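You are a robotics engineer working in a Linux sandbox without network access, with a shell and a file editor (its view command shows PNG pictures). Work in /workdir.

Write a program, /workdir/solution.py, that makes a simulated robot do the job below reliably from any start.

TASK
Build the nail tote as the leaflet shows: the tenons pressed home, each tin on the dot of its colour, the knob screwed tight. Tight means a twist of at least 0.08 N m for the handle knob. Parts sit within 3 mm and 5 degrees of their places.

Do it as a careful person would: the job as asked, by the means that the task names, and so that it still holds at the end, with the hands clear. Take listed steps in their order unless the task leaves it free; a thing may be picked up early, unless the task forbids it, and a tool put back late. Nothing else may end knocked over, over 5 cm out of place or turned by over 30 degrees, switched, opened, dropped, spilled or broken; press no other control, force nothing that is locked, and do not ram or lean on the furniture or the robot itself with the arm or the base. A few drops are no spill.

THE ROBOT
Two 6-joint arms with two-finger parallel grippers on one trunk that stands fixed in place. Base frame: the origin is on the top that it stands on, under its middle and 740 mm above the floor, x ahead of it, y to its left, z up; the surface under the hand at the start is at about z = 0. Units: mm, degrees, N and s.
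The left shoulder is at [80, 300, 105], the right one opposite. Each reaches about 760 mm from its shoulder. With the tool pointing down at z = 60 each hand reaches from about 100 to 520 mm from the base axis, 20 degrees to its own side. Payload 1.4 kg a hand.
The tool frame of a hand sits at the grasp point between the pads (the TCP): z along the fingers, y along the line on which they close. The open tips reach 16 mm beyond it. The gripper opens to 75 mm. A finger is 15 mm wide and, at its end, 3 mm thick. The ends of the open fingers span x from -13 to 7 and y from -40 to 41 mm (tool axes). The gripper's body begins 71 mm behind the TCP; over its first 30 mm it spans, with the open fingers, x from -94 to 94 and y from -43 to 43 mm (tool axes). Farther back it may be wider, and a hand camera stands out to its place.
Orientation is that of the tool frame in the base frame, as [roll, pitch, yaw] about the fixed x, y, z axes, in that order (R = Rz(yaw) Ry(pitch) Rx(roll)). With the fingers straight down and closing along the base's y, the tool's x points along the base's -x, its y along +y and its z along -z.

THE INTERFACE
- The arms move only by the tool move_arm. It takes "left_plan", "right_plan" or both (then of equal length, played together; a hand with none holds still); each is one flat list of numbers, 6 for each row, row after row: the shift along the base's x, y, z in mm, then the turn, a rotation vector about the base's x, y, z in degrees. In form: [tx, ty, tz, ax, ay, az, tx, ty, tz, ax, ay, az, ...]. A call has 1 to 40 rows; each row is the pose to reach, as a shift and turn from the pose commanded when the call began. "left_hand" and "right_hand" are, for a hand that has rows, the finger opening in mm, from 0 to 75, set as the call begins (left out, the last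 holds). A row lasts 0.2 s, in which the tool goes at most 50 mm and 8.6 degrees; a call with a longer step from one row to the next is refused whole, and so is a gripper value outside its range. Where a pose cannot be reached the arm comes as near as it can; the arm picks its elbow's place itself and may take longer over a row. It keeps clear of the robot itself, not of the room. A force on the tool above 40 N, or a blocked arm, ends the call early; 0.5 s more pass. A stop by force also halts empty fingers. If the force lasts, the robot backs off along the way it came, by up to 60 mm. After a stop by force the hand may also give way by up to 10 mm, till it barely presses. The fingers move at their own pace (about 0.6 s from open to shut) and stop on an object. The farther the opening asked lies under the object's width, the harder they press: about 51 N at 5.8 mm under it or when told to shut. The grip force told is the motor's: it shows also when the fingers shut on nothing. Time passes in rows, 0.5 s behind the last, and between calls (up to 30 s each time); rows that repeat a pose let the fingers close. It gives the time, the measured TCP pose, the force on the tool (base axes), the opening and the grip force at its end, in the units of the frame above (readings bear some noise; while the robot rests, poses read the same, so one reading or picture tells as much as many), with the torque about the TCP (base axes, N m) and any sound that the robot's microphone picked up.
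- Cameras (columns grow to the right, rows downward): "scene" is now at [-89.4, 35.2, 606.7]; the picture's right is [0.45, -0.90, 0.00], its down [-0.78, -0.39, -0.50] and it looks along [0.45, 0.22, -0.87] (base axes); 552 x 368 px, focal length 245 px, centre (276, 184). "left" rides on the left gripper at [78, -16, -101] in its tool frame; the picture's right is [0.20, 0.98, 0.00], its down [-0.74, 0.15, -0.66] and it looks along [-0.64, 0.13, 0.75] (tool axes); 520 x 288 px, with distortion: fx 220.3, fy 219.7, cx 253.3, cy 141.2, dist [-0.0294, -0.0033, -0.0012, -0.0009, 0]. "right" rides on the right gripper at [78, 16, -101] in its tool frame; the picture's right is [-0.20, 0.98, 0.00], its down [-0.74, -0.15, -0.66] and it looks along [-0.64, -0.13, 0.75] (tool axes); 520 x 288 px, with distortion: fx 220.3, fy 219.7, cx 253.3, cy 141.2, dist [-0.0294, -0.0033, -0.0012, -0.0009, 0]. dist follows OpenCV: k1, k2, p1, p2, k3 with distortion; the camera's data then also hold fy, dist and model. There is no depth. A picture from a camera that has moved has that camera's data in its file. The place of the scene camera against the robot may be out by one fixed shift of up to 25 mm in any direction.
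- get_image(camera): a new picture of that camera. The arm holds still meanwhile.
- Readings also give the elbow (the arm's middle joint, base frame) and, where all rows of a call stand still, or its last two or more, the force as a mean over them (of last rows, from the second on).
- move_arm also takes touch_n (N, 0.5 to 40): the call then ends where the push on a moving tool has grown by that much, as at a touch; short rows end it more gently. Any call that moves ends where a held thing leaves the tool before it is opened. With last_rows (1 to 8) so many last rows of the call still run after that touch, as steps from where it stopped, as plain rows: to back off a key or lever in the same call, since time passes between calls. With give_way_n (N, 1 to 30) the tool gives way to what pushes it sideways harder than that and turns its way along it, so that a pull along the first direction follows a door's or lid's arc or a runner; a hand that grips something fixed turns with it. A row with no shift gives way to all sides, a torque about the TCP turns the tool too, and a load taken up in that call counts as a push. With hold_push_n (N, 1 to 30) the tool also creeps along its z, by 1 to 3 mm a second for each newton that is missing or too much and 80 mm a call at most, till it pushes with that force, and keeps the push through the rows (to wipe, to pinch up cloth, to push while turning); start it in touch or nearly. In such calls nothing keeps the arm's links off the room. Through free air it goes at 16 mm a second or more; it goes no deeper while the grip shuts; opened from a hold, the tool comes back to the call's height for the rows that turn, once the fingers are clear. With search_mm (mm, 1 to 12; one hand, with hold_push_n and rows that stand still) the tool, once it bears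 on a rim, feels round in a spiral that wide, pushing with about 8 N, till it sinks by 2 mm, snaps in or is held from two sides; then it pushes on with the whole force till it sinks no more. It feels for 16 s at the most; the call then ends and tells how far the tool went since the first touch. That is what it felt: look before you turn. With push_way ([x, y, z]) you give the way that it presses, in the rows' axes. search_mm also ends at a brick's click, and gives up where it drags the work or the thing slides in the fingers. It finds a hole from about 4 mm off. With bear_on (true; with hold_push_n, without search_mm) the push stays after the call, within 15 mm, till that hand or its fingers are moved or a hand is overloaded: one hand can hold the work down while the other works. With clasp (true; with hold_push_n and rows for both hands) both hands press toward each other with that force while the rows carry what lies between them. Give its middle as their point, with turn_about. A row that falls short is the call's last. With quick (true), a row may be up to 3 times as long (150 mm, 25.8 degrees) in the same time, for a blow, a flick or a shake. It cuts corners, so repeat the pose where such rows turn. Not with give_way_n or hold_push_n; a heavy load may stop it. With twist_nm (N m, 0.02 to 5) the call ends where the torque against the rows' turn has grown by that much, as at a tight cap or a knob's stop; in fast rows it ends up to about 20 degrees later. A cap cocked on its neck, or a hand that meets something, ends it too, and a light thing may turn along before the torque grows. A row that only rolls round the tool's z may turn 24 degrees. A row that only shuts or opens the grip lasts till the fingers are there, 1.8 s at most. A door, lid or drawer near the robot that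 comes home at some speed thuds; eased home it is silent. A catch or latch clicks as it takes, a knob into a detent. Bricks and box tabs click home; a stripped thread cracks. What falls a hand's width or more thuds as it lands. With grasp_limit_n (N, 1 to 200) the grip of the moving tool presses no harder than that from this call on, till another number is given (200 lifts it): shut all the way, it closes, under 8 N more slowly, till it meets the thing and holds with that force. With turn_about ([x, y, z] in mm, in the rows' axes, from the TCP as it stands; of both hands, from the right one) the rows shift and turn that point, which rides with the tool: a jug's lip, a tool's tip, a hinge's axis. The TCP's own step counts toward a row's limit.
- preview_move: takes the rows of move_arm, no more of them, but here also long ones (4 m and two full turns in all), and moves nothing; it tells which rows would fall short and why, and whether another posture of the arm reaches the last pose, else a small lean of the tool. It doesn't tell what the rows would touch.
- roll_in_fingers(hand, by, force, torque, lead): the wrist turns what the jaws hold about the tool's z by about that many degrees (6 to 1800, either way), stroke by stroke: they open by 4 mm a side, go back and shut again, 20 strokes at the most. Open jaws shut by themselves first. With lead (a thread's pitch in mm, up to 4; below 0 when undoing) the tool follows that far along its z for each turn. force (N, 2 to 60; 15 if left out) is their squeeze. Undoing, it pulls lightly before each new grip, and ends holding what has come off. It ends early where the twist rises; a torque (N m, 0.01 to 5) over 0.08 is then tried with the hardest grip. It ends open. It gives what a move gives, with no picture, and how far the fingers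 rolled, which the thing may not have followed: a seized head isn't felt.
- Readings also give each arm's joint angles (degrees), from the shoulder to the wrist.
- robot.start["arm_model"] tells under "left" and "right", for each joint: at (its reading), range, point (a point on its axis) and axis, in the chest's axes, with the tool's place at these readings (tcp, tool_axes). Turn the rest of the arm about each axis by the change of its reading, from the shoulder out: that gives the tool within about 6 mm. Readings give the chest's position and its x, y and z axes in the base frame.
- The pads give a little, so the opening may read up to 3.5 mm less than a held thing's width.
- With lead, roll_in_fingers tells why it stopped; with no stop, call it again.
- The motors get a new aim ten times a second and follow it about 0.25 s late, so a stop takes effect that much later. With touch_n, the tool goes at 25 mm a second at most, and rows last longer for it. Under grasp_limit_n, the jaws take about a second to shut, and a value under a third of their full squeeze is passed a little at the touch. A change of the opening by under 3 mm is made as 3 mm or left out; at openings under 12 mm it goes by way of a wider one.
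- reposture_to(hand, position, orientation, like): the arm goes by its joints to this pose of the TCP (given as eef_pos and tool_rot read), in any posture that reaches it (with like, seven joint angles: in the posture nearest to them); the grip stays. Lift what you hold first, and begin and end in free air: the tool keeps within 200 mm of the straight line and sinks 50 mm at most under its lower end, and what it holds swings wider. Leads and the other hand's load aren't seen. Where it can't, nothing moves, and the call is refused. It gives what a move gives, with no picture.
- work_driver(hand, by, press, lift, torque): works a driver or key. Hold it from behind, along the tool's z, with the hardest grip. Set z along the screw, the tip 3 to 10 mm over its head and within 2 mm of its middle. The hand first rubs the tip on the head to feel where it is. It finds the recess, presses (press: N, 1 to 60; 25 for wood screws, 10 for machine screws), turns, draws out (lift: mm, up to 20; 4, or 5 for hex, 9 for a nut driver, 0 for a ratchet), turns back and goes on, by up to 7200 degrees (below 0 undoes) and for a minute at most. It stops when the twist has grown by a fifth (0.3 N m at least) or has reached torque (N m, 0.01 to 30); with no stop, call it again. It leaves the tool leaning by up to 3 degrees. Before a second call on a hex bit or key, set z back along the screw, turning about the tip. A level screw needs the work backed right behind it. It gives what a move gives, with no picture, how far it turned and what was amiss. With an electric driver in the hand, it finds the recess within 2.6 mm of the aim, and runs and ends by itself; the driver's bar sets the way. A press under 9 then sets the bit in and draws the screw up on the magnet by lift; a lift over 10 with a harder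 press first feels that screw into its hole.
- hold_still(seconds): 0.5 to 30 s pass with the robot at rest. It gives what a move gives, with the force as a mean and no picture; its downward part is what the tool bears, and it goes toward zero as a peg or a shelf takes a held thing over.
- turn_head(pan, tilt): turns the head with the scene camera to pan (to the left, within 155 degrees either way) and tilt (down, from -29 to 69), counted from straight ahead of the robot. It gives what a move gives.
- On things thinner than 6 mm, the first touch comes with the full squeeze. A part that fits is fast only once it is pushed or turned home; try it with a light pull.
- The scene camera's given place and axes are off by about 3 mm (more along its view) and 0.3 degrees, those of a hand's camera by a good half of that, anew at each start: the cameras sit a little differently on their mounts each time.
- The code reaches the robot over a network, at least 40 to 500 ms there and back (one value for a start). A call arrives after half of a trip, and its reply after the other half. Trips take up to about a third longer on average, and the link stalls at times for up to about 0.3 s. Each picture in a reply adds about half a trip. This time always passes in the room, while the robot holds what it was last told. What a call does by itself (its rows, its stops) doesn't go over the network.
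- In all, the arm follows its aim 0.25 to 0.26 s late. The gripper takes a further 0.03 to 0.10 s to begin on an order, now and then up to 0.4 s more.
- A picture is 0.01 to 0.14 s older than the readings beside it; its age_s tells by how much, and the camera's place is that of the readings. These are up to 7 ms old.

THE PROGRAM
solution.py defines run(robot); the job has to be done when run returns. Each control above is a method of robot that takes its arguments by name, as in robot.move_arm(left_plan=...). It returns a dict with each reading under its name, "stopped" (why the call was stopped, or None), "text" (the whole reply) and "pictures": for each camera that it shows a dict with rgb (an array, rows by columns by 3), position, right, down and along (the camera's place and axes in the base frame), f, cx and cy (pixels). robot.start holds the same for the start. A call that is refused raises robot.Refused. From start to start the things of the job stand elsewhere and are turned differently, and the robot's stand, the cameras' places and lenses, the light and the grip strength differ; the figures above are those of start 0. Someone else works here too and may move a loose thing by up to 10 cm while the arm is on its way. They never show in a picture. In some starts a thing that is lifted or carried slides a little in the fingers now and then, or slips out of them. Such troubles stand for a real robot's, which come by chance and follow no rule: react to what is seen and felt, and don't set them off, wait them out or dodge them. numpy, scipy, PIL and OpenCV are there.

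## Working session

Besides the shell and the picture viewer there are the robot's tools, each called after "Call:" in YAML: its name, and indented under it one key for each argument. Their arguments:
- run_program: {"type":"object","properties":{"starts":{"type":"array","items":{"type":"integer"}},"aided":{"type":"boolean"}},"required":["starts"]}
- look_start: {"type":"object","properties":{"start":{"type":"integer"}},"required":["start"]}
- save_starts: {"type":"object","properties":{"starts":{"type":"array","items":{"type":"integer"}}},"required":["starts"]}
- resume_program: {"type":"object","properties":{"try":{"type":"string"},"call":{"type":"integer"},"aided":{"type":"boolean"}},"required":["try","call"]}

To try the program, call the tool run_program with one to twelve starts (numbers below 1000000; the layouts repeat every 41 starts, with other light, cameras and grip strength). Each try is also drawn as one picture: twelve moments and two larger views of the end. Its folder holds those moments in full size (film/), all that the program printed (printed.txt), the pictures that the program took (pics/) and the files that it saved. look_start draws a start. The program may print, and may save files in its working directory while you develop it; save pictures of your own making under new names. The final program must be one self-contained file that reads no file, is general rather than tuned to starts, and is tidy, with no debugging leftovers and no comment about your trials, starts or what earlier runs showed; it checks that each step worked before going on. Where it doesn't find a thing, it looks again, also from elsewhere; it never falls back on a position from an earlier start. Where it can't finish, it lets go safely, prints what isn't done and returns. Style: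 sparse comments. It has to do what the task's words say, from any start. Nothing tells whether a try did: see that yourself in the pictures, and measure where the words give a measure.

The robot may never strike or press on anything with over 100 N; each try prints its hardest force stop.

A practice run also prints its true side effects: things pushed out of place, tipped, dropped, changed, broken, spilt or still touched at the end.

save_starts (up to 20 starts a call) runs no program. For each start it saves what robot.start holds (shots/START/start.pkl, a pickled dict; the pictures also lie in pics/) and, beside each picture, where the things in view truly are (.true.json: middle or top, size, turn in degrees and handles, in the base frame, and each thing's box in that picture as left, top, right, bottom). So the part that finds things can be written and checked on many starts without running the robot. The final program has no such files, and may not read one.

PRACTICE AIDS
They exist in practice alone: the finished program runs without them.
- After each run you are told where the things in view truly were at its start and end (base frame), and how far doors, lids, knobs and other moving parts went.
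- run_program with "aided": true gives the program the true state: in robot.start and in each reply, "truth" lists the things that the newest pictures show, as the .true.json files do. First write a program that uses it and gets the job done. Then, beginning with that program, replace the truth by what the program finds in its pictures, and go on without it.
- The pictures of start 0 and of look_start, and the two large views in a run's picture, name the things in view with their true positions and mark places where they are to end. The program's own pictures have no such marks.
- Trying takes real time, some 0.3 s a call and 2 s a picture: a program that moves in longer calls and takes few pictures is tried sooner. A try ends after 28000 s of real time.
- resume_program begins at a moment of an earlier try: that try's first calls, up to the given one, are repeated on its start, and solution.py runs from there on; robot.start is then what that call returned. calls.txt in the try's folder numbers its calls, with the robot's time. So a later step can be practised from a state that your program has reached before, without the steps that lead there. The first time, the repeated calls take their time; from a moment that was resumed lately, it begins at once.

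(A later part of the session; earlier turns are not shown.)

```bash
cd /workdir/dev; wc -l src/*.py *.py; cat src/a_geom.py src/b_shapes.py
```

```text
  159 src/a_geom.py
  117 src/b_shapes.py
  125 src/c_vision.py
  220 src/d_world.py
  167 src/e_rig.py
   58 base0.py
   33 cad1.py
   25 cad2.py
   31 cad3.py
   29 cad4.py
   38 cad5.py
   36 dbg.py
   13 ex1.py
   23 ex2.py
   14 ex3.py
   20 ex4.py
   18 ex5.py
   37 ex6.py
   16 fake.py
   18 k1.py
   34 k2.py
   29 k3.py
   42 kin.py
   32 lib.py
   16 mont.py
   19 plot.py
   13 t1.py
   75 vis0.py
 1457 total
"""Builds the nail tote: floor, cross dividers, ends, long divider, sides, tins, rod, knob.

Lengths are in mm, angles in degrees, poses are 4 x 4 matrices in the base frame.
"""
import itertools

import cv2
import numpy as np


# ---------------------------------------------------------------- geometry

def rotv(v):
    return cv2.Rodrigues(np.radians(np.asarray(v, float)))[0]


def vrot(R):
    v = np.array([R[2, 1] - R[1, 2], R[0, 2] - R[2, 0], R[1, 0] - R[0, 1]]) / 2
    s, c = np.linalg.norm(v), (np.trace(R) - 1) / 2
    if s < 1e-6:
        return np.degrees(v if c > 0 else cv2.Rodrigues(R)[0].ravel())
    return np.degrees(v * np.arctan2(s, c) / s)


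def Rx(a):
    return rotv([a, 0, 0])


def Ry(a):
    return rotv([0, a, 0])


def Rz(a):
    return rotv([0, 0, a])


def pose(R=np.eye(3), p=(0, 0, 0)):
    T = np.eye(4)
    T[:3, :3], T[:3, 3] = R, p
    return T


def shift(x, y, z):
    return pose(p=(x, y, z))


def inv(T):
    return pose(T[:3, :3].T, -T[:3, :3].T @ T[:3, 3])


def nudge(v):
    return pose(rotv(v[3:]), v[:3])


def offset(T):
    return np.r_[T[:3, 3], vrot(T[:3, :3])]


def apply(T, P):
    return np.asarray(P, float) @ T[:3, :3].T + T[:3, 3]


def norm(v):
    return np.linalg.norm(v, axis=-1)


def unit(v):
    return v / np.maximum(norm(v), 1e-9)[..., None]


def wrap(a, period=360):
    return (a + period / 2) % period - period / 2


def heading(v):
    return np.degrees(np.arctan2(v[1], v[0]))


def blend(A, B, t):
    turn = rotv(t * vrot(B[:3, :3] @ A[:3, :3].T))
    return pose(turn @ A[:3, :3], A[:3, 3] + t * (B[:3, 3] - A[:3, 3]))


def down(yaw=0.0, tilt=0.0):
    """Fingers down, the camera looking toward yaw; tilt swings the fingers that way."""
    return Rz(yaw) @ Ry(-tilt) @ np.diag([-1.0, 1.0, -1.0])


# ---------------------------------------------------------------- arm kinematics

SIGN = {"left": 1, "right": -1}
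UPPER_ARM, FOREARM, FOREARM_BEND, WRIST = 264.0, 252.2, 13.78, 74.0
HAND = np.array([44.0, 0.0, 165.7])
LIMITS = np.array([[-148, 173], [-88, 118], [24, 175], [-88, 88], [2, 178], [-118, 118]], float)


def arm_base(side):
    return np.array([60.0, 300.0 * SIGN[side], 105.0])


def links(side, q):
    """The tool's pose, and the places of shoulder, elbow and both wrist joints."""
    s = SIGN[side]
    A = Rz(-s * q[0])
    shoulder = arm_base(side) + A[:, 0] * 20
    elbow = shoulder + A @ Ry(q[1])[:, 2] * UPPER_ARM
    wrist = elbow + A @ Ry(q[1] + q[2] - FOREARM_BEND)[:, 2] * FOREARM
    B = A @ Ry(q[1] + q[2] + q[3])
    knuckle = wrist + B[:, 2] * WRIST
    R = B @ Rx(-s * (q[4] - 90)) @ Rz(-s * q[5])
    return pose(R, knuckle + R @ HAND), (shoulder, elbow, wrist, knuckle)


def fk(side, q):
    return links(side, q)[0]


def ik(side, T):
    """Joint angles for a tool pose; the elbow comes out straight where the pose is too far."""
    s, R = SIGN[side], T[:3, :3]
    w = T[:3, 3] - R @ HAND - arm_base(side)
    swing = heading(w)
    A = Rz(swing)
    w, z = w @ A, R[:, 2] @ A
    pitch = (np.degrees(np.arctan2(z[0], z[2])) + 60) % 360 - 60
    bend = np.degrees(np.arcsin(np.clip(-z[1], -1, 1)))
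    u = w - [20, 0, 0] - Ry(pitch)[:, 2] * WRIST
    e = np.arccos(np.clip((u @ u - UPPER_ARM ** 2 - FOREARM ** 2) / (2 * UPPER_ARM * FOREARM), -1, 1))
    q1 = np.degrees(np.arctan2(u[0], u[2]) - np.arctan2(FOREARM * np.sin(e), UPPER_ARM + FOREARM * np.cos(e)))
    q2 = np.degrees(e) + FOREARM_BEND
    roll = heading(((A @ Ry(pitch) @ Rx(bend)).T @ R)[:, 0])
    return np.array([-s * swing, q1, q2, pitch - q1 - q2, 90 - s * bend, -s * roll])


def slack(q):
    return min((q - LIMITS[:, 0]).min(), (LIMITS[:, 1] - q).min())


def jacobian(side, q):
    """Shift (mm) and turn (degrees) of the TCP, in base axes, for each degree of each joint."""
    T, (shoulder, elbow, wrist, knuckle) = links(side, q)
    s = SIGN[side]
    B = Rz(-s * q[0]) @ Ry(q[1] + q[2] + q[3])
    axes = np.array([[0, 0, -s], B[:, 1], B[:, 1], B[:, 1], -s * B[:, 0], -s * T[:3, 2]])
    points = np.array([arm_base(side), shoulder, elbow, wrist, knuckle, knuckle])
    return np.vstack([np.radians(np.cross(axes, T[:3, 3] - points)).T, axes.T])


def sag(side, q):
    """How far the links bend under their own weight, joint by joint."""
    T, (shoulder, elbow, wrist, knuckle) = links(side, q)
    B = Rz(-SIGN[side] * q[0]) @ Ry(q[1] + q[2] + q[3])
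    at = np.array([(shoulder + elbow) / 2, (elbow + wrist) / 2, (wrist + knuckle) / 2, knuckle + 60 * T[:3, 2]])
    weight = np.array([13.0, 10.0, 4.4, 10.0])
    joints = zip((shoulder, elbow, wrist, knuckle), (B[:, 1],) * 3 + (-SIGN[side] * B[:, 0],))
    torque = [weight[k:] @ (at[k:] - p) @ [a[1], -a[0], 0] / 1000 for k, (p, a) in enumerate(joints)]
    return np.r_[0, np.array([0.04, 0.05, 0.14, 0.12]) * torque, 0]


# ---------------------------------------------------------------- the parts

class Prism:
    """A flat outline drawn out from low to high along the z of frame, with points along its edges."""

    def __init__(self, outline, low, high, frame=np.eye(4), holes=(), marks=()):
        self.frame, self.low, self.high = frame, low, high
        outline = np.array(outline, float)
        self.corner = outline.min(0) - 20
        mask = np.zeros(np.ceil((outline.max(0) + 20 - self.corner) * 2).astype(int)[::-1], np.uint8)
        for k, loop in enumerate([outline, *holes]):
            cv2.fillPoly(mask, [np.round((np.array(loop) - self.corner) * 32).astype(np.int32)], int(k == 0), shift=4)
        self.field = (cv2.distanceTransform(1 - mask, cv2.DIST_L2, 5) - cv2.distanceTransform(mask, cv2.DIST_L2, 5)) / 2
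        self.centre = apply(frame, [*(outline.min(0) + outline.max(0)) / 2, (low + high) / 2])
        self.radius = norm(np.r_[np.ptp(outline, axis=0), high - low]) / 2
        rows = []
        for loop in [outline, *[np.array(h, float)[::-1] for h in holes]]:
            rows += self.edge_points(loop)
        up = np.array([0.0, 0.0, 1.0])
        for loop in marks:
            for a, b in zip(loop, np.roll(loop, -1, 0)):
                rows += self.along(np.r_[a, high], np.r_[b, high], up, up, np.zeros(3), np.zeros(3), 2)
        rows = np.array(rows)
        self.points = apply(frame, rows[:, :3])
        self.way, self.n1, self.n2, self.w1, self.w2 = (rows[:, k:k + 3] @ frame[:3, :3].T for k in range(3, 18, 3))
        self.kind, self.step = rows[:, 18], rows[:, 19]

    @staticmethod
    def along(a, b, n1, n2, w1, w2, kind):
        length = norm(b - a)
        n = max(1, int(round(length / 2.5)))
        inset = min(0.8, length / 4) / length
        return [np.r_[a + (b - a) * (inset + (1 - 2 * inset) * (k + 0.5) / n), unit(b - a), n1, n2, w1, w2, kind,
                      length / n] for k in range(n)]

    def edge_points(self, loop):
        """Kind 0 shows only as a silhouette, 1 is a crease, 2 a flat mark; w1, w2 span the faces at the edge."""
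        rows, up, depth = [], np.array([0.0, 0.0, 1.0]), self.high - self.low
        loop = np.c_[loop, np.zeros(len(loop))]
        for a, b, c in zip(loop, np.roll(loop, -1, 0), np.roll(loop, -2, 0)):
            n1, n2 = np.cross(unit(b - a), up), np.cross(unit(c - b), up)
            for z, s in ((self.low, -1), (self.high, 1)):
                rows += self.along(a + z * up, b + z * up, n1, s * up, -s * depth * up, -15 * n1, 1)
            rows += self.along(b + self.low * up, b + self.high * up, n1, n2, a - b, c - b, int(n1 @ n2 < 0.8))
        return rows

    def distance(self, P):
        P = apply(inv(self.frame), P)
        cell = (P[..., :2] - self.corner) * 2
        inside = np.clip(cell, 0, np.array(self.field.shape[::-1]) - 1)
        index = np.round(inside).astype(int)
        flat = self.field[index[..., 1], index[..., 0]]
        flat = np.where(flat > 0, np.hypot(flat, 0) + norm(cell - inside) / 2 * 0.8, flat)
        tall = np.maximum(self.low - P[..., 2], P[..., 2] - self.high)
        return np.where((flat > 0) & (tall > 0), np.hypot(flat, tall), np.maximum(flat, tall))

    def hides(self, eye, P):
        """Which of the points the prism hides from the eye."""
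        out = np.zeros(len(P), bool)
        ray = unit(P - eye)
        near = np.flatnonzero(norm(np.cross(ray, self.centre - eye)) < self.radius)
        if len(near):
            o, d = apply(inv(self.frame), eye), ray[near] @ self.frame[:3, :3]
            box = np.array([[*(self.corner + 19), self.low],
                            [*(self.corner - 19 + np.array(self.field.shape[::-1]) / 2), self.high]])
            t = (box[:, None] - o) / np.where(abs(d) < 1e-9, 1e-9, d)
            t0, t1 = t.min(0).max(1), np.minimum(t.max(0).min(1), norm(P[near] - eye) - 1)
            near, t0, t1 = near[t0 < t1], t0[t0 < t1], t1[t0 < t1]
            t = t0[:, None] + (t1 - t0)[:, None] * np.linspace(0.03, 0.97, 14)
            out[near] = (self.distance(eye + ray[near][:, None] * t[..., None]) < -0.6).any(1)
        return out


def circle(r, x=0.0, y=0.0, n=40):
    a = np.arange(n) * 2 * np.pi / n
    return np.c_[x + r * np.cos(a), y + r * np.sin(a)]


def rectangle(w, h, x=0.0, y=0.0):
    return np.array([[-w, -h], [w, -h], [w, h], [-w, h]]) / 2 + [x, y]


def panel(half, thickness, holes=()):
    """An upright board, x along it and z up, from the right half of its outline."""
    outline = list(half) + [(-x, z) for x, z in half[::-1]]
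    return [Prism(outline, -thickness / 2, thickness / 2, pose(Rx(90)), holes)]


def notch(x, width, mouth, way=1):
    a, b = x - way * width / 2, x + way * width / 2
    return [(a, mouth), (a, 20), (b, 20), (b, mouth)]


def spindle(radius, start, stop):
    return Prism(circle(radius), start, stop, pose(Ry(90)))


# The tote's own frame lies in the middle of the floor's top face, with x toward the knob.
FLOOR_TOP, CROSS_X, END_X, SIDE_Y, ROD_Z = 14.0, 31.0, 96.0, 58.0, 130.0
TIN_RADIUS, TIN_HEIGHT = 20.0, 58.0
DOTS = {"white": (-62.5, 29), "black": (0, 29), "orange": (62.5, 29),
        "red": (-62.5, -29), "yellow": (0, -29), "blue": (62.5, -29)}
FOOT = [(30, -12), (30, 0), (72, 0), (72, 40)] + notch(SIDE_Y, 8.8, 40, -1)
SHAPES = {
    "floor": [Prism(rectangle(235.5, 149.5), -FLOOR_TOP, 0,
                    marks=[circle(11, *at, n=24) for at in DOTS.values()]
                    + [rectangle(w, 60, s * x) for x, w in ((CROSS_X, 8), (END_X, 12)) for s in (-1, 1)])],
    "cross": panel(FOOT + [(4.3, 40), (4.3, 20)], 8),
    "end": panel(FOOT + [(46, 40), (23, 120), (20, 144), (9, 154)], 12, [circle(8.5, 0, ROD_Z, 24)]),
    "long": panel(notch(CROSS_X, 8.8, 0) + [(89, 0), (89, 40)], 8),
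    "side": panel(notch(CROSS_X, 8.8, 0) + notch(END_X, 12.8, 0) + [(115, 0), (115, 40)], 8),
    "rod": [spindle(13, -113, -105), spindle(8, -105, 101), spindle(3, 101, 113)],
    "tin": [Prism(circle(TIN_RADIUS), 0, TIN_HEIGHT)],
    "knob": [Prism(circle(14), 0, 12)],
}
```

```bash
cd /workdir/dev; cat src/c_vision.py src/d_world.py
```

```text
# ---------------------------------------------------------------- pictures

class View:
    """One picture, with its lens and the camera's pose as it was read."""

    def __init__(self, camera, picture):
        self.camera, self.rgb = camera, np.ascontiguousarray(picture["rgb"])
        self.height, self.width = self.rgb.shape[:2]
        u, _, v = np.linalg.svd(np.array([picture[k] for k in ("right", "down", "along")], float).T)
        self.read = pose(u @ v, picture["position"])
        self.focal = np.array([picture["f"], picture.get("fy", picture["f"])], float)
        self.centre = np.array([picture["cx"], picture["cy"]]) - 0.5
        self.lens = np.array(picture.get("dist", np.zeros(5)), float)
        self.image = self.rgb.astype(np.float32)
        self.image *= np.clip(150 / max(np.percentile(self.image.max(2), 60), 1), 0.8, 2.5)
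        self.free = np.zeros((self.height, self.width), np.uint8)
        self.free[3:-3, 3:-3] = 1
        self.slopes = {}

    def pixel(self, P):
        xy = P[..., :2] / np.maximum(P[..., 2:], 1.0)
        x, y = xy[..., 0], xy[..., 1]
        k1, k2, p1, p2 = self.lens[:4]
        r = np.minimum(x * x + y * y, 2.6)
        gain = 1 + r * (k1 + r * k2)
        bent = [x * gain + 2 * p1 * x * y + p2 * (r + 2 * x * x), y * gain + 2 * p2 * x * y + p1 * (r + 2 * y * y)]
        return np.stack(bent, -1) * self.focal + self.centre

    def ray(self, uv):
        uv = np.asarray(uv, float)
        P = np.concatenate([(uv - self.centre) / self.focal, np.ones(uv.shape[:-1] + (1,))], -1)
        for _ in range(5):
            P[..., :2] += (uv - self.pixel(P)) / self.focal
        return P

    @staticmethod
    def sample(image, uv):
        grid = uv.reshape(len(uv), -1, 2).astype(np.float32)
        out = cv2.remap(image, grid[..., 0], grid[..., 1], cv2.INTER_LINEAR, borderMode=cv2.BORDER_CONSTANT)
        return out.reshape(uv.shape[:-1] + image.shape[2:])

    def mask(self, P):
        """Leaves out what lies behind the hull of these points, given in the camera's axes."""
        hull = cv2.convexHull(np.round(np.clip(self.pixel(P), -3000, 3000)).astype(np.int32))
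        cv2.fillConvexPoly(self.free, hull, 0)
        cv2.polylines(self.free, [hull], True, 0, 9)

    def edges(self, uv, normal, reach):
        """Places and strengths of the colour steps along each normal."""
        s = np.arange(-reach - 1, reach + 1.01, 0.5)
        line = uv[:, None] + normal[:, None] * s[:, None]
        across = normal[:, None, ::-1] * [-1, 1]
        profile = sum(self.sample(self.image, line + k * across) for k in (-1, 0, 1)) / 3
        step = norm(profile[:, 2:] - profile[:, :-2])
        a, b, c = step[:, :-2], step[:, 1:-1], step[:, 2:]
        peak = (b > a) & (b >= c) & (b > 7)
        place = s[2:-2] + peak * 0.25 * (a - c) / np.minimum(a - 2 * b + c, -1e-6)
        return place, peak * np.minimum(b / 35, 1)

    def edginess(self, uv, normal, blur):
        """From 0 to 1: how plainly an edge with this normal runs near each pixel."""
        if blur not in self.slopes:
            smooth = cv2.GaussianBlur(self.image, (0, 0), 0.7)
            gx, gy = (cv2.Sobel(smooth, cv2.CV_32F, k, 1 - k) / 8 for k in (1, 0))
            xx, xy, yy = (gx * gx).sum(2), (gx * gy).sum(2), (gy * gy).sum(2)
            field = np.dstack([xx - yy, 2 * xy]) / (xx + yy + 150)[..., None] * self.free[..., None]
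            self.slopes[blur] = cv2.GaussianBlur(field, (0, 0), blur)
        f = self.sample(self.slopes[blur], uv)
        nx, ny = normal[..., 0], normal[..., 1]
        return f[..., 0] * (nx * nx - ny * ny) + f[..., 1] * 2 * nx * ny


def gripper_hulls(opening):
    """Corner points of both fingers and of the gripper's body, in the tool frame."""
    finger = np.array([[6, 0, 16], [-7, 0, 16], [6, 3, 16], [-7, 3, 16], [7, 0, -66], [7, 26, -66], [7, 21, -44],
                       [-45, 0, -30], [-60, 0, -66], [-60, 20, -66]]) + [0, opening / 2, 0]
    body = [[x, y, z] for x in (-94, 8) for y in (-50, 50) for z in (-62, -85)]
    return [finger, finger * [1, -1, 1], np.array(body, float)]


class FingerOutline:
    """The silhouette of a hand's fingers in its own camera, at the tool's pose T."""

    LINES = [([6.3, 3.1, 13], [6.2, 6.15, -4], 7), ([6.45, 9.05, -16], [6.5, 18.2, -38], 10),
             ([-9.6, -0.25, 10], [-36.5, 1.3, -20], 14), ([5.5, 0.5, 16.1], [5.5, 2.5, 16.1], 2)]

    def __init__(self, opening, T):
        rows = []
        for (a, b, n), s in itertools.product(self.LINES, (1, -1)):
            a, b = ((np.array(p) + [0, opening / 2, 0]) * [1, s, 1] for p in (a, b))
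            rows += [np.r_[a + (b - a) * t, a + (b - a) * (t + 0.01)] for t in (np.arange(n) + 1) / (n + 1)]
        rows = np.array(rows)
        self.points, self.ahead, self.weight = apply(T, rows[:, :3]), apply(T, rows[:, 3:]), np.ones(len(rows))


class Outline:
    """The edge points of a shape that a camera can see, in the camera's axes."""

    def __init__(self, view, shape, T, blockers):
        eye, rows = inv(T)[:3, 3], []
        for prism in shape:
            look = eye - prism.points
            front1, front2 = (look * prism.n1).sum(1) > 0, (look * prism.n2).sum(1) > 0
            i = np.flatnonzero((front1 != front2) | (front1 & front2 & (prism.kind > 0)))
            P = apply(T, prism.points[i])
            uv = view.pixel(P)
            ahead = P + prism.way[i] @ T[:3, :3].T * 0.2
            along = view.pixel(ahead) - uv
            normal = unit(along)[:, ::-1] * [-1, 1]
            spans = [abs(((view.pixel(P + w[i] @ T[:3, :3].T) - uv) * normal).sum(1)) for w in (prism.w1, prism.w2)]
            crease = front1[i] & front2[i] & (prism.kind[i] == 1)
            weight = np.minimum(norm(along) * 5 * prism.step[i] / 3, 1) * np.where(crease, 0.6, 1)
            keep = (P[:, 2] > 25) & ~(crease & (np.minimum(*spans) < 2.5)) & (weight > 0.05)
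            keep &= (uv > 0).all(1) & (uv < [view.width, view.height]).all(1)
            rows.append(np.c_[P, ahead, weight][keep])
        rows = np.concatenate(rows)
        if len(rows):
            rows = rows[view.sample(view.free, view.pixel(rows[:, :3])) > 0]
        for prism, frame in blockers:
            if len(rows):
                back = inv(frame)
                rows = rows[~prism.hides(back[:3, 3], apply(back, rows[:, :3]))]
        self.points, self.ahead, self.weight = rows[:, :3], rows[:, 3:6], rows[:, 6]


# ---------------------------------------------------------------- what is known

class World:
    """A Kalman filter over the poses of all things and the errors of arms and cameras.

    Each node has six unknowns. A thing's pose is kept in the frame of its parent: the table (None),
    the floor of the tote, or the hand that holds it.
    """

    PLAY = np.array([0.2, 0.05, 0.0, 0.04, 0.13, 0.15])
    WOBBLE = np.array([0.15, 0.12, 0.12, 0.15, 0.2, 0.2])

    def __init__(self):
        self.index, self.P = {}, np.zeros((0, 0))
        self.value, self.parent, self.kind = {}, {}, {}
        self.joints, self.opening, self.mount = {}, {}, {}
        self.put("scene", np.eye(4), [4, 4, 4, 0.4, 0.4, 0.4])
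        for side in SIGN:
            self.put(side + " base", np.eye(4), [10, 6, 3, 0.9, 0.9, 0.5])
            self.put(side + " camera", np.eye(4), [1.3, 1.3, 2.3, 0.15, 0.15, 0.15])
            self.put(side + " zero", np.zeros(6), [0.8, 0.8, 1.2, 2.2, 1.8, 1.8])
            self.put(side + " wobble", np.zeros(6), self.WOBBLE)

    def put(self, name, value, sigma, parent=None, kind=None):
        if name not in self.index:
            self.index[name] = slice(len(self.P), len(self.P) + 6)
            self.P = np.pad(self.P, (0, 6))
        i = self.index[name]
        self.P[i], self.P[:, i] = 0, 0
        self.value[name], self.parent[name] = value, parent
        self.doubt(name, sigma)
        if kind:
            self.kind[name] = kind

    def doubt(self, name, sigma):
        i = self.index[name]
        self.P[i, i] += np.diag(np.square(sigma)) + 1e-6 * np.eye(6)

    def hang(self, name, parent, sigma, T=None):
        T = self.where(name) if T is None else T
        self.put(name, inv(self.where(parent)) @ T, sigma, parent)

    def arm_moved(self, side, q, lag, opening):
        """New joint readings: the part of the error that belongs to one posture fades."""
        joints = q + sag(side, q) - self.PLAY * np.tanh(3 * lag)
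        if side in self.joints:
            moved = abs(joints - self.joints[side])
            keep = np.exp(-np.minimum(moved, 0.5) / 2 - moved.max() / 25)
            i = self.index[side + " wobble"]
            self.P[i] *= keep[:, None]
            self.P[:, i] *= keep
            self.doubt(side + " wobble", self.WOBBLE * np.sqrt(1 - keep ** 2))
            self.value[side + " wobble"] = self.value[side + " wobble"] * keep
        self.joints[side], self.opening[side] = joints, opening

    def base(self, side):
        at = shift(*arm_base(side))
        return at @ self.value[side + " base"] @ inv(at)

    def where(self, name):
        if name is None:
            return np.eye(4)
        if name in SIGN:
            return self.base(name) @ fk(name, self.joints[name] + self.value[name + " zero"]
                                        + self.value[name + " wobble"])
        return self.where(self.parent[name]) @ self.value[name]

    def reading_for(self, side, T):
        """The joint readings at which the tool truly has this pose."""
        q = ik(side, inv(self.base(side)) @ T) - self.value[side + " zero"]
        return q - sag(side, q)

    def eye(self, view):
        if view.camera == "scene":
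            return view.read @ self.value["scene"]
        return self.where(view.camera) @ self.mount[view.camera] @ self.value[view.camera + " camera"]

    def chain(self, name):
        if name in SIGN:
            return [name + " base", name + " zero", name + " wobble"]
        return [name] + self.chain(self.parent[name]) if name else []

    def correct(self, name, d):
        v = self.value[name]
        self.value[name] = v + d if v.ndim == 1 else v @ nudge(d)

    def slope(self, nodes, function):
        """How a pose, given by function, shifts and turns for each unknown."""
        A, back = np.zeros((6, len(self.P))), inv(function())
        for name in set(nodes):
            kept = self.value[name]
            for k in range(6):
                self.correct(name, np.eye(6)[k] * 0.01)
                A[:, self.index[name].start + k] = offset(function() @ back) / 0.01
                self.value[name] = kept
        return A

    def spread(self, name, frame):
        """The standard errors of a thing's pose against another, along its own axes."""
        A = self.slope(self.chain(name) + self.chain(frame), lambda: inv(self.where(name)) @ self.where(frame))
        return np.sqrt(np.diag(A @ self.P @ A.T))

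    def update(self, d, P):
        for name, i in self.index.items():
            self.correct(name, d[i])
        self.P = (P + P.T) / 2

    def outlines(self, view, names):
        back = inv(self.eye(view))
        frames = {name: back @ self.where(name) for name in self.kind}
        blockers = [(prism, T) for name, T in frames.items() for prism in SHAPES[self.kind[name]]]
        return {name: Outline(view, SHAPES[self.kind[name]], frames[name], blockers) for name in names}

    def prepare(self, view):
        back = inv(self.eye(view))
        for side in SIGN:
            for hull in gripper_hulls(self.opening[side]):
                P = apply(back @ self.where(side), hull)
                if P[:, 2].min() > 15:
                    view.mask(P)
        return view

    def observe(self, view, names, least=0.35):
        """Fits the edges of these things to the picture. Returns, for each, the share that matched."""
        seen = {k: o for k, o in self.outlines(view, names).items() if o.weight.sum() > 6}
        return self.fit(view, seen, least) if seen else {}

    def observe_fingers(self, view):
        """Finds how a hand's camera sits on its mount. The view must not be masked yet."""
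        side = view.camera
        return self.fit(view, {side: FingerOutline(self.opening[side], inv(self.eye(view)) @ self.where(side))}, 0.4)

    def fit(self, view, seen, least):
        fit = EdgeFit(self, view, seen)
        z, cover, share, H = fit.best()
        if cover < least:
            return {}
        self.update(fit.root @ z, self.P - fit.root @ (np.eye(len(z)) - np.linalg.inv(H)) @ fit.root.T)
        return share


class EdgeFit:
    """Moves the outlines of some things onto the edges of one picture, as far as the filter allows."""

    def __init__(self, world, view, seen):
        self.view, self.names = view, list(seen)
        own = ["scene"] if view.camera == "scene" else world.chain(view.camera) + [view.camera + " camera"]
        A = np.vstack([world.slope(own + world.chain(k), lambda k=k: inv(world.eye(view)) @ world.where(k))
                       for k in seen])
        variance, axes = np.linalg.eigh(A @ world.P @ A.T)
        use = variance > 1e-7
        self.root = world.P @ A.T @ axes[:, use] / np.sqrt(variance[use])
        self.moves = (A @ self.root).reshape(len(seen), 6, -1)
        self.owner = np.concatenate([np.full(len(o.weight), k) for k, o in enumerate(seen.values())])
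        self.points, self.ahead, self.weight = (np.concatenate([getattr(o, field) for o in seen.values()])
                                                for field in ("points", "ahead", "weight"))

    def project(self, z):
        """Pixels, edge normals and the pixels' slopes against z."""
        P, Q = self.points.copy(), self.ahead.copy()
        for k, move in enumerate(self.moves):
            i, T = self.owner == k, nudge(move @ z)
            P[i], Q[i] = apply(T, P[i]), apply(T, Q[i])
        uv = self.view.pixel(P)
        normal = unit(self.view.pixel(Q) - uv)[:, ::-1] * [-1, 1]
        D = np.stack([self.view.pixel(P + 0.1 * e) - uv for e in np.eye(3)], -1) / 0.1
        D = np.concatenate([D, np.radians(np.cross(P[:, None], D))], -1)
        return uv, normal, D @ self.moves[self.owner]

    def guesses(self):
        """Starting points: a grid along the least certain directions, best matches first."""
        uv, normal, D = self.project(np.zeros(self.root.shape[1]))
        J = (D * normal[..., None]).sum(1)
        variance, axes = np.linalg.eigh(J.T @ (J * self.weight[:, None]) / self.weight.sum())
        size = np.sqrt(np.maximum(variance[::-1], 0))
        wide = min(int((size > 1.2).sum()), 3)
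        out = [np.zeros(len(size))]
        if wide:
            step = max(1.5, np.prod(6 * size[:wide] / 3500 ** (1 / wide)) ** (1 / wide))
            ticks = [np.arange(-np.ceil(3 * s / step), np.ceil(3 * s / step) + 1) * step / s for s in size[:wide]]
            grid = np.array(list(itertools.product(*ticks)))
            grid = grid[norm(grid) < 3.8]
            Z = grid @ axes[:, ::-1][:, :wide].T
            i = np.unique(np.searchsorted(np.cumsum(self.weight), np.linspace(0, self.weight.sum() - 0.01, 300)))
            rest = norm(size[wide:])
            blur = float(np.clip(round(max(step / 1.5, rest)), 1, 4))
            score = self.view.edginess(uv[i] + np.einsum("nak,gk->gna", D[i], Z), normal[i], blur).mean(1)
            score -= 0.002 * norm(grid) ** 2
            for _ in range(4):
                k = score.argmax()
                out.append(Z[k])
                score[norm((grid - grid[k]) * size[:wide]) < 2.2 * step] = -9
            return out, float(np.clip(2 * max(step, rest) + 1, 3, 10))
        return out, float(np.clip(3 * norm(size), 2, 5))

    def descend(self, z, reach):
        for reach in [r for r in (reach, reach / 1.6, reach / 2.5) if r > 1.7] + [1.5, 1.2]:
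            uv, normal, D = self.project(z)
            J = (D * normal[..., None]).sum(1)
            place, strength = self.view.edges(uv, normal, np.ceil(reach) + 1)
            strength *= self.view.sample(self.view.free, uv)[:, None]
            start, rows = z, np.arange(len(uv))
            for _ in range(3):
                miss = place - (J @ (z - start))[:, None]
                match = strength / (1 + (miss / (0.6 * reach)) ** 2) ** 2
                k = match.argmax(1)
                w = match[rows, k] * self.weight * 2.5 / max(1.0, reach / 1.5) ** 2
                H = J.T @ (J * w[:, None]) + np.eye(len(z))
                z = z + np.linalg.solve(H, J.T @ (w * miss[rows, k]) - z)
        return z, match[rows, k], H

    def best(self):
        starts, reach = self.guesses()
        z, match, H = max((self.descend(z, reach) for z in starts),
                          key=lambda r: r[1] @ self.weight - 0.4 * r[0] @ r[0])
        share = {name: np.average(match[self.owner == k], weights=self.weight[self.owner == k])
                 for k, name in enumerate(self.names)}
        return z, np.average(match, weights=self.weight), share, H
```

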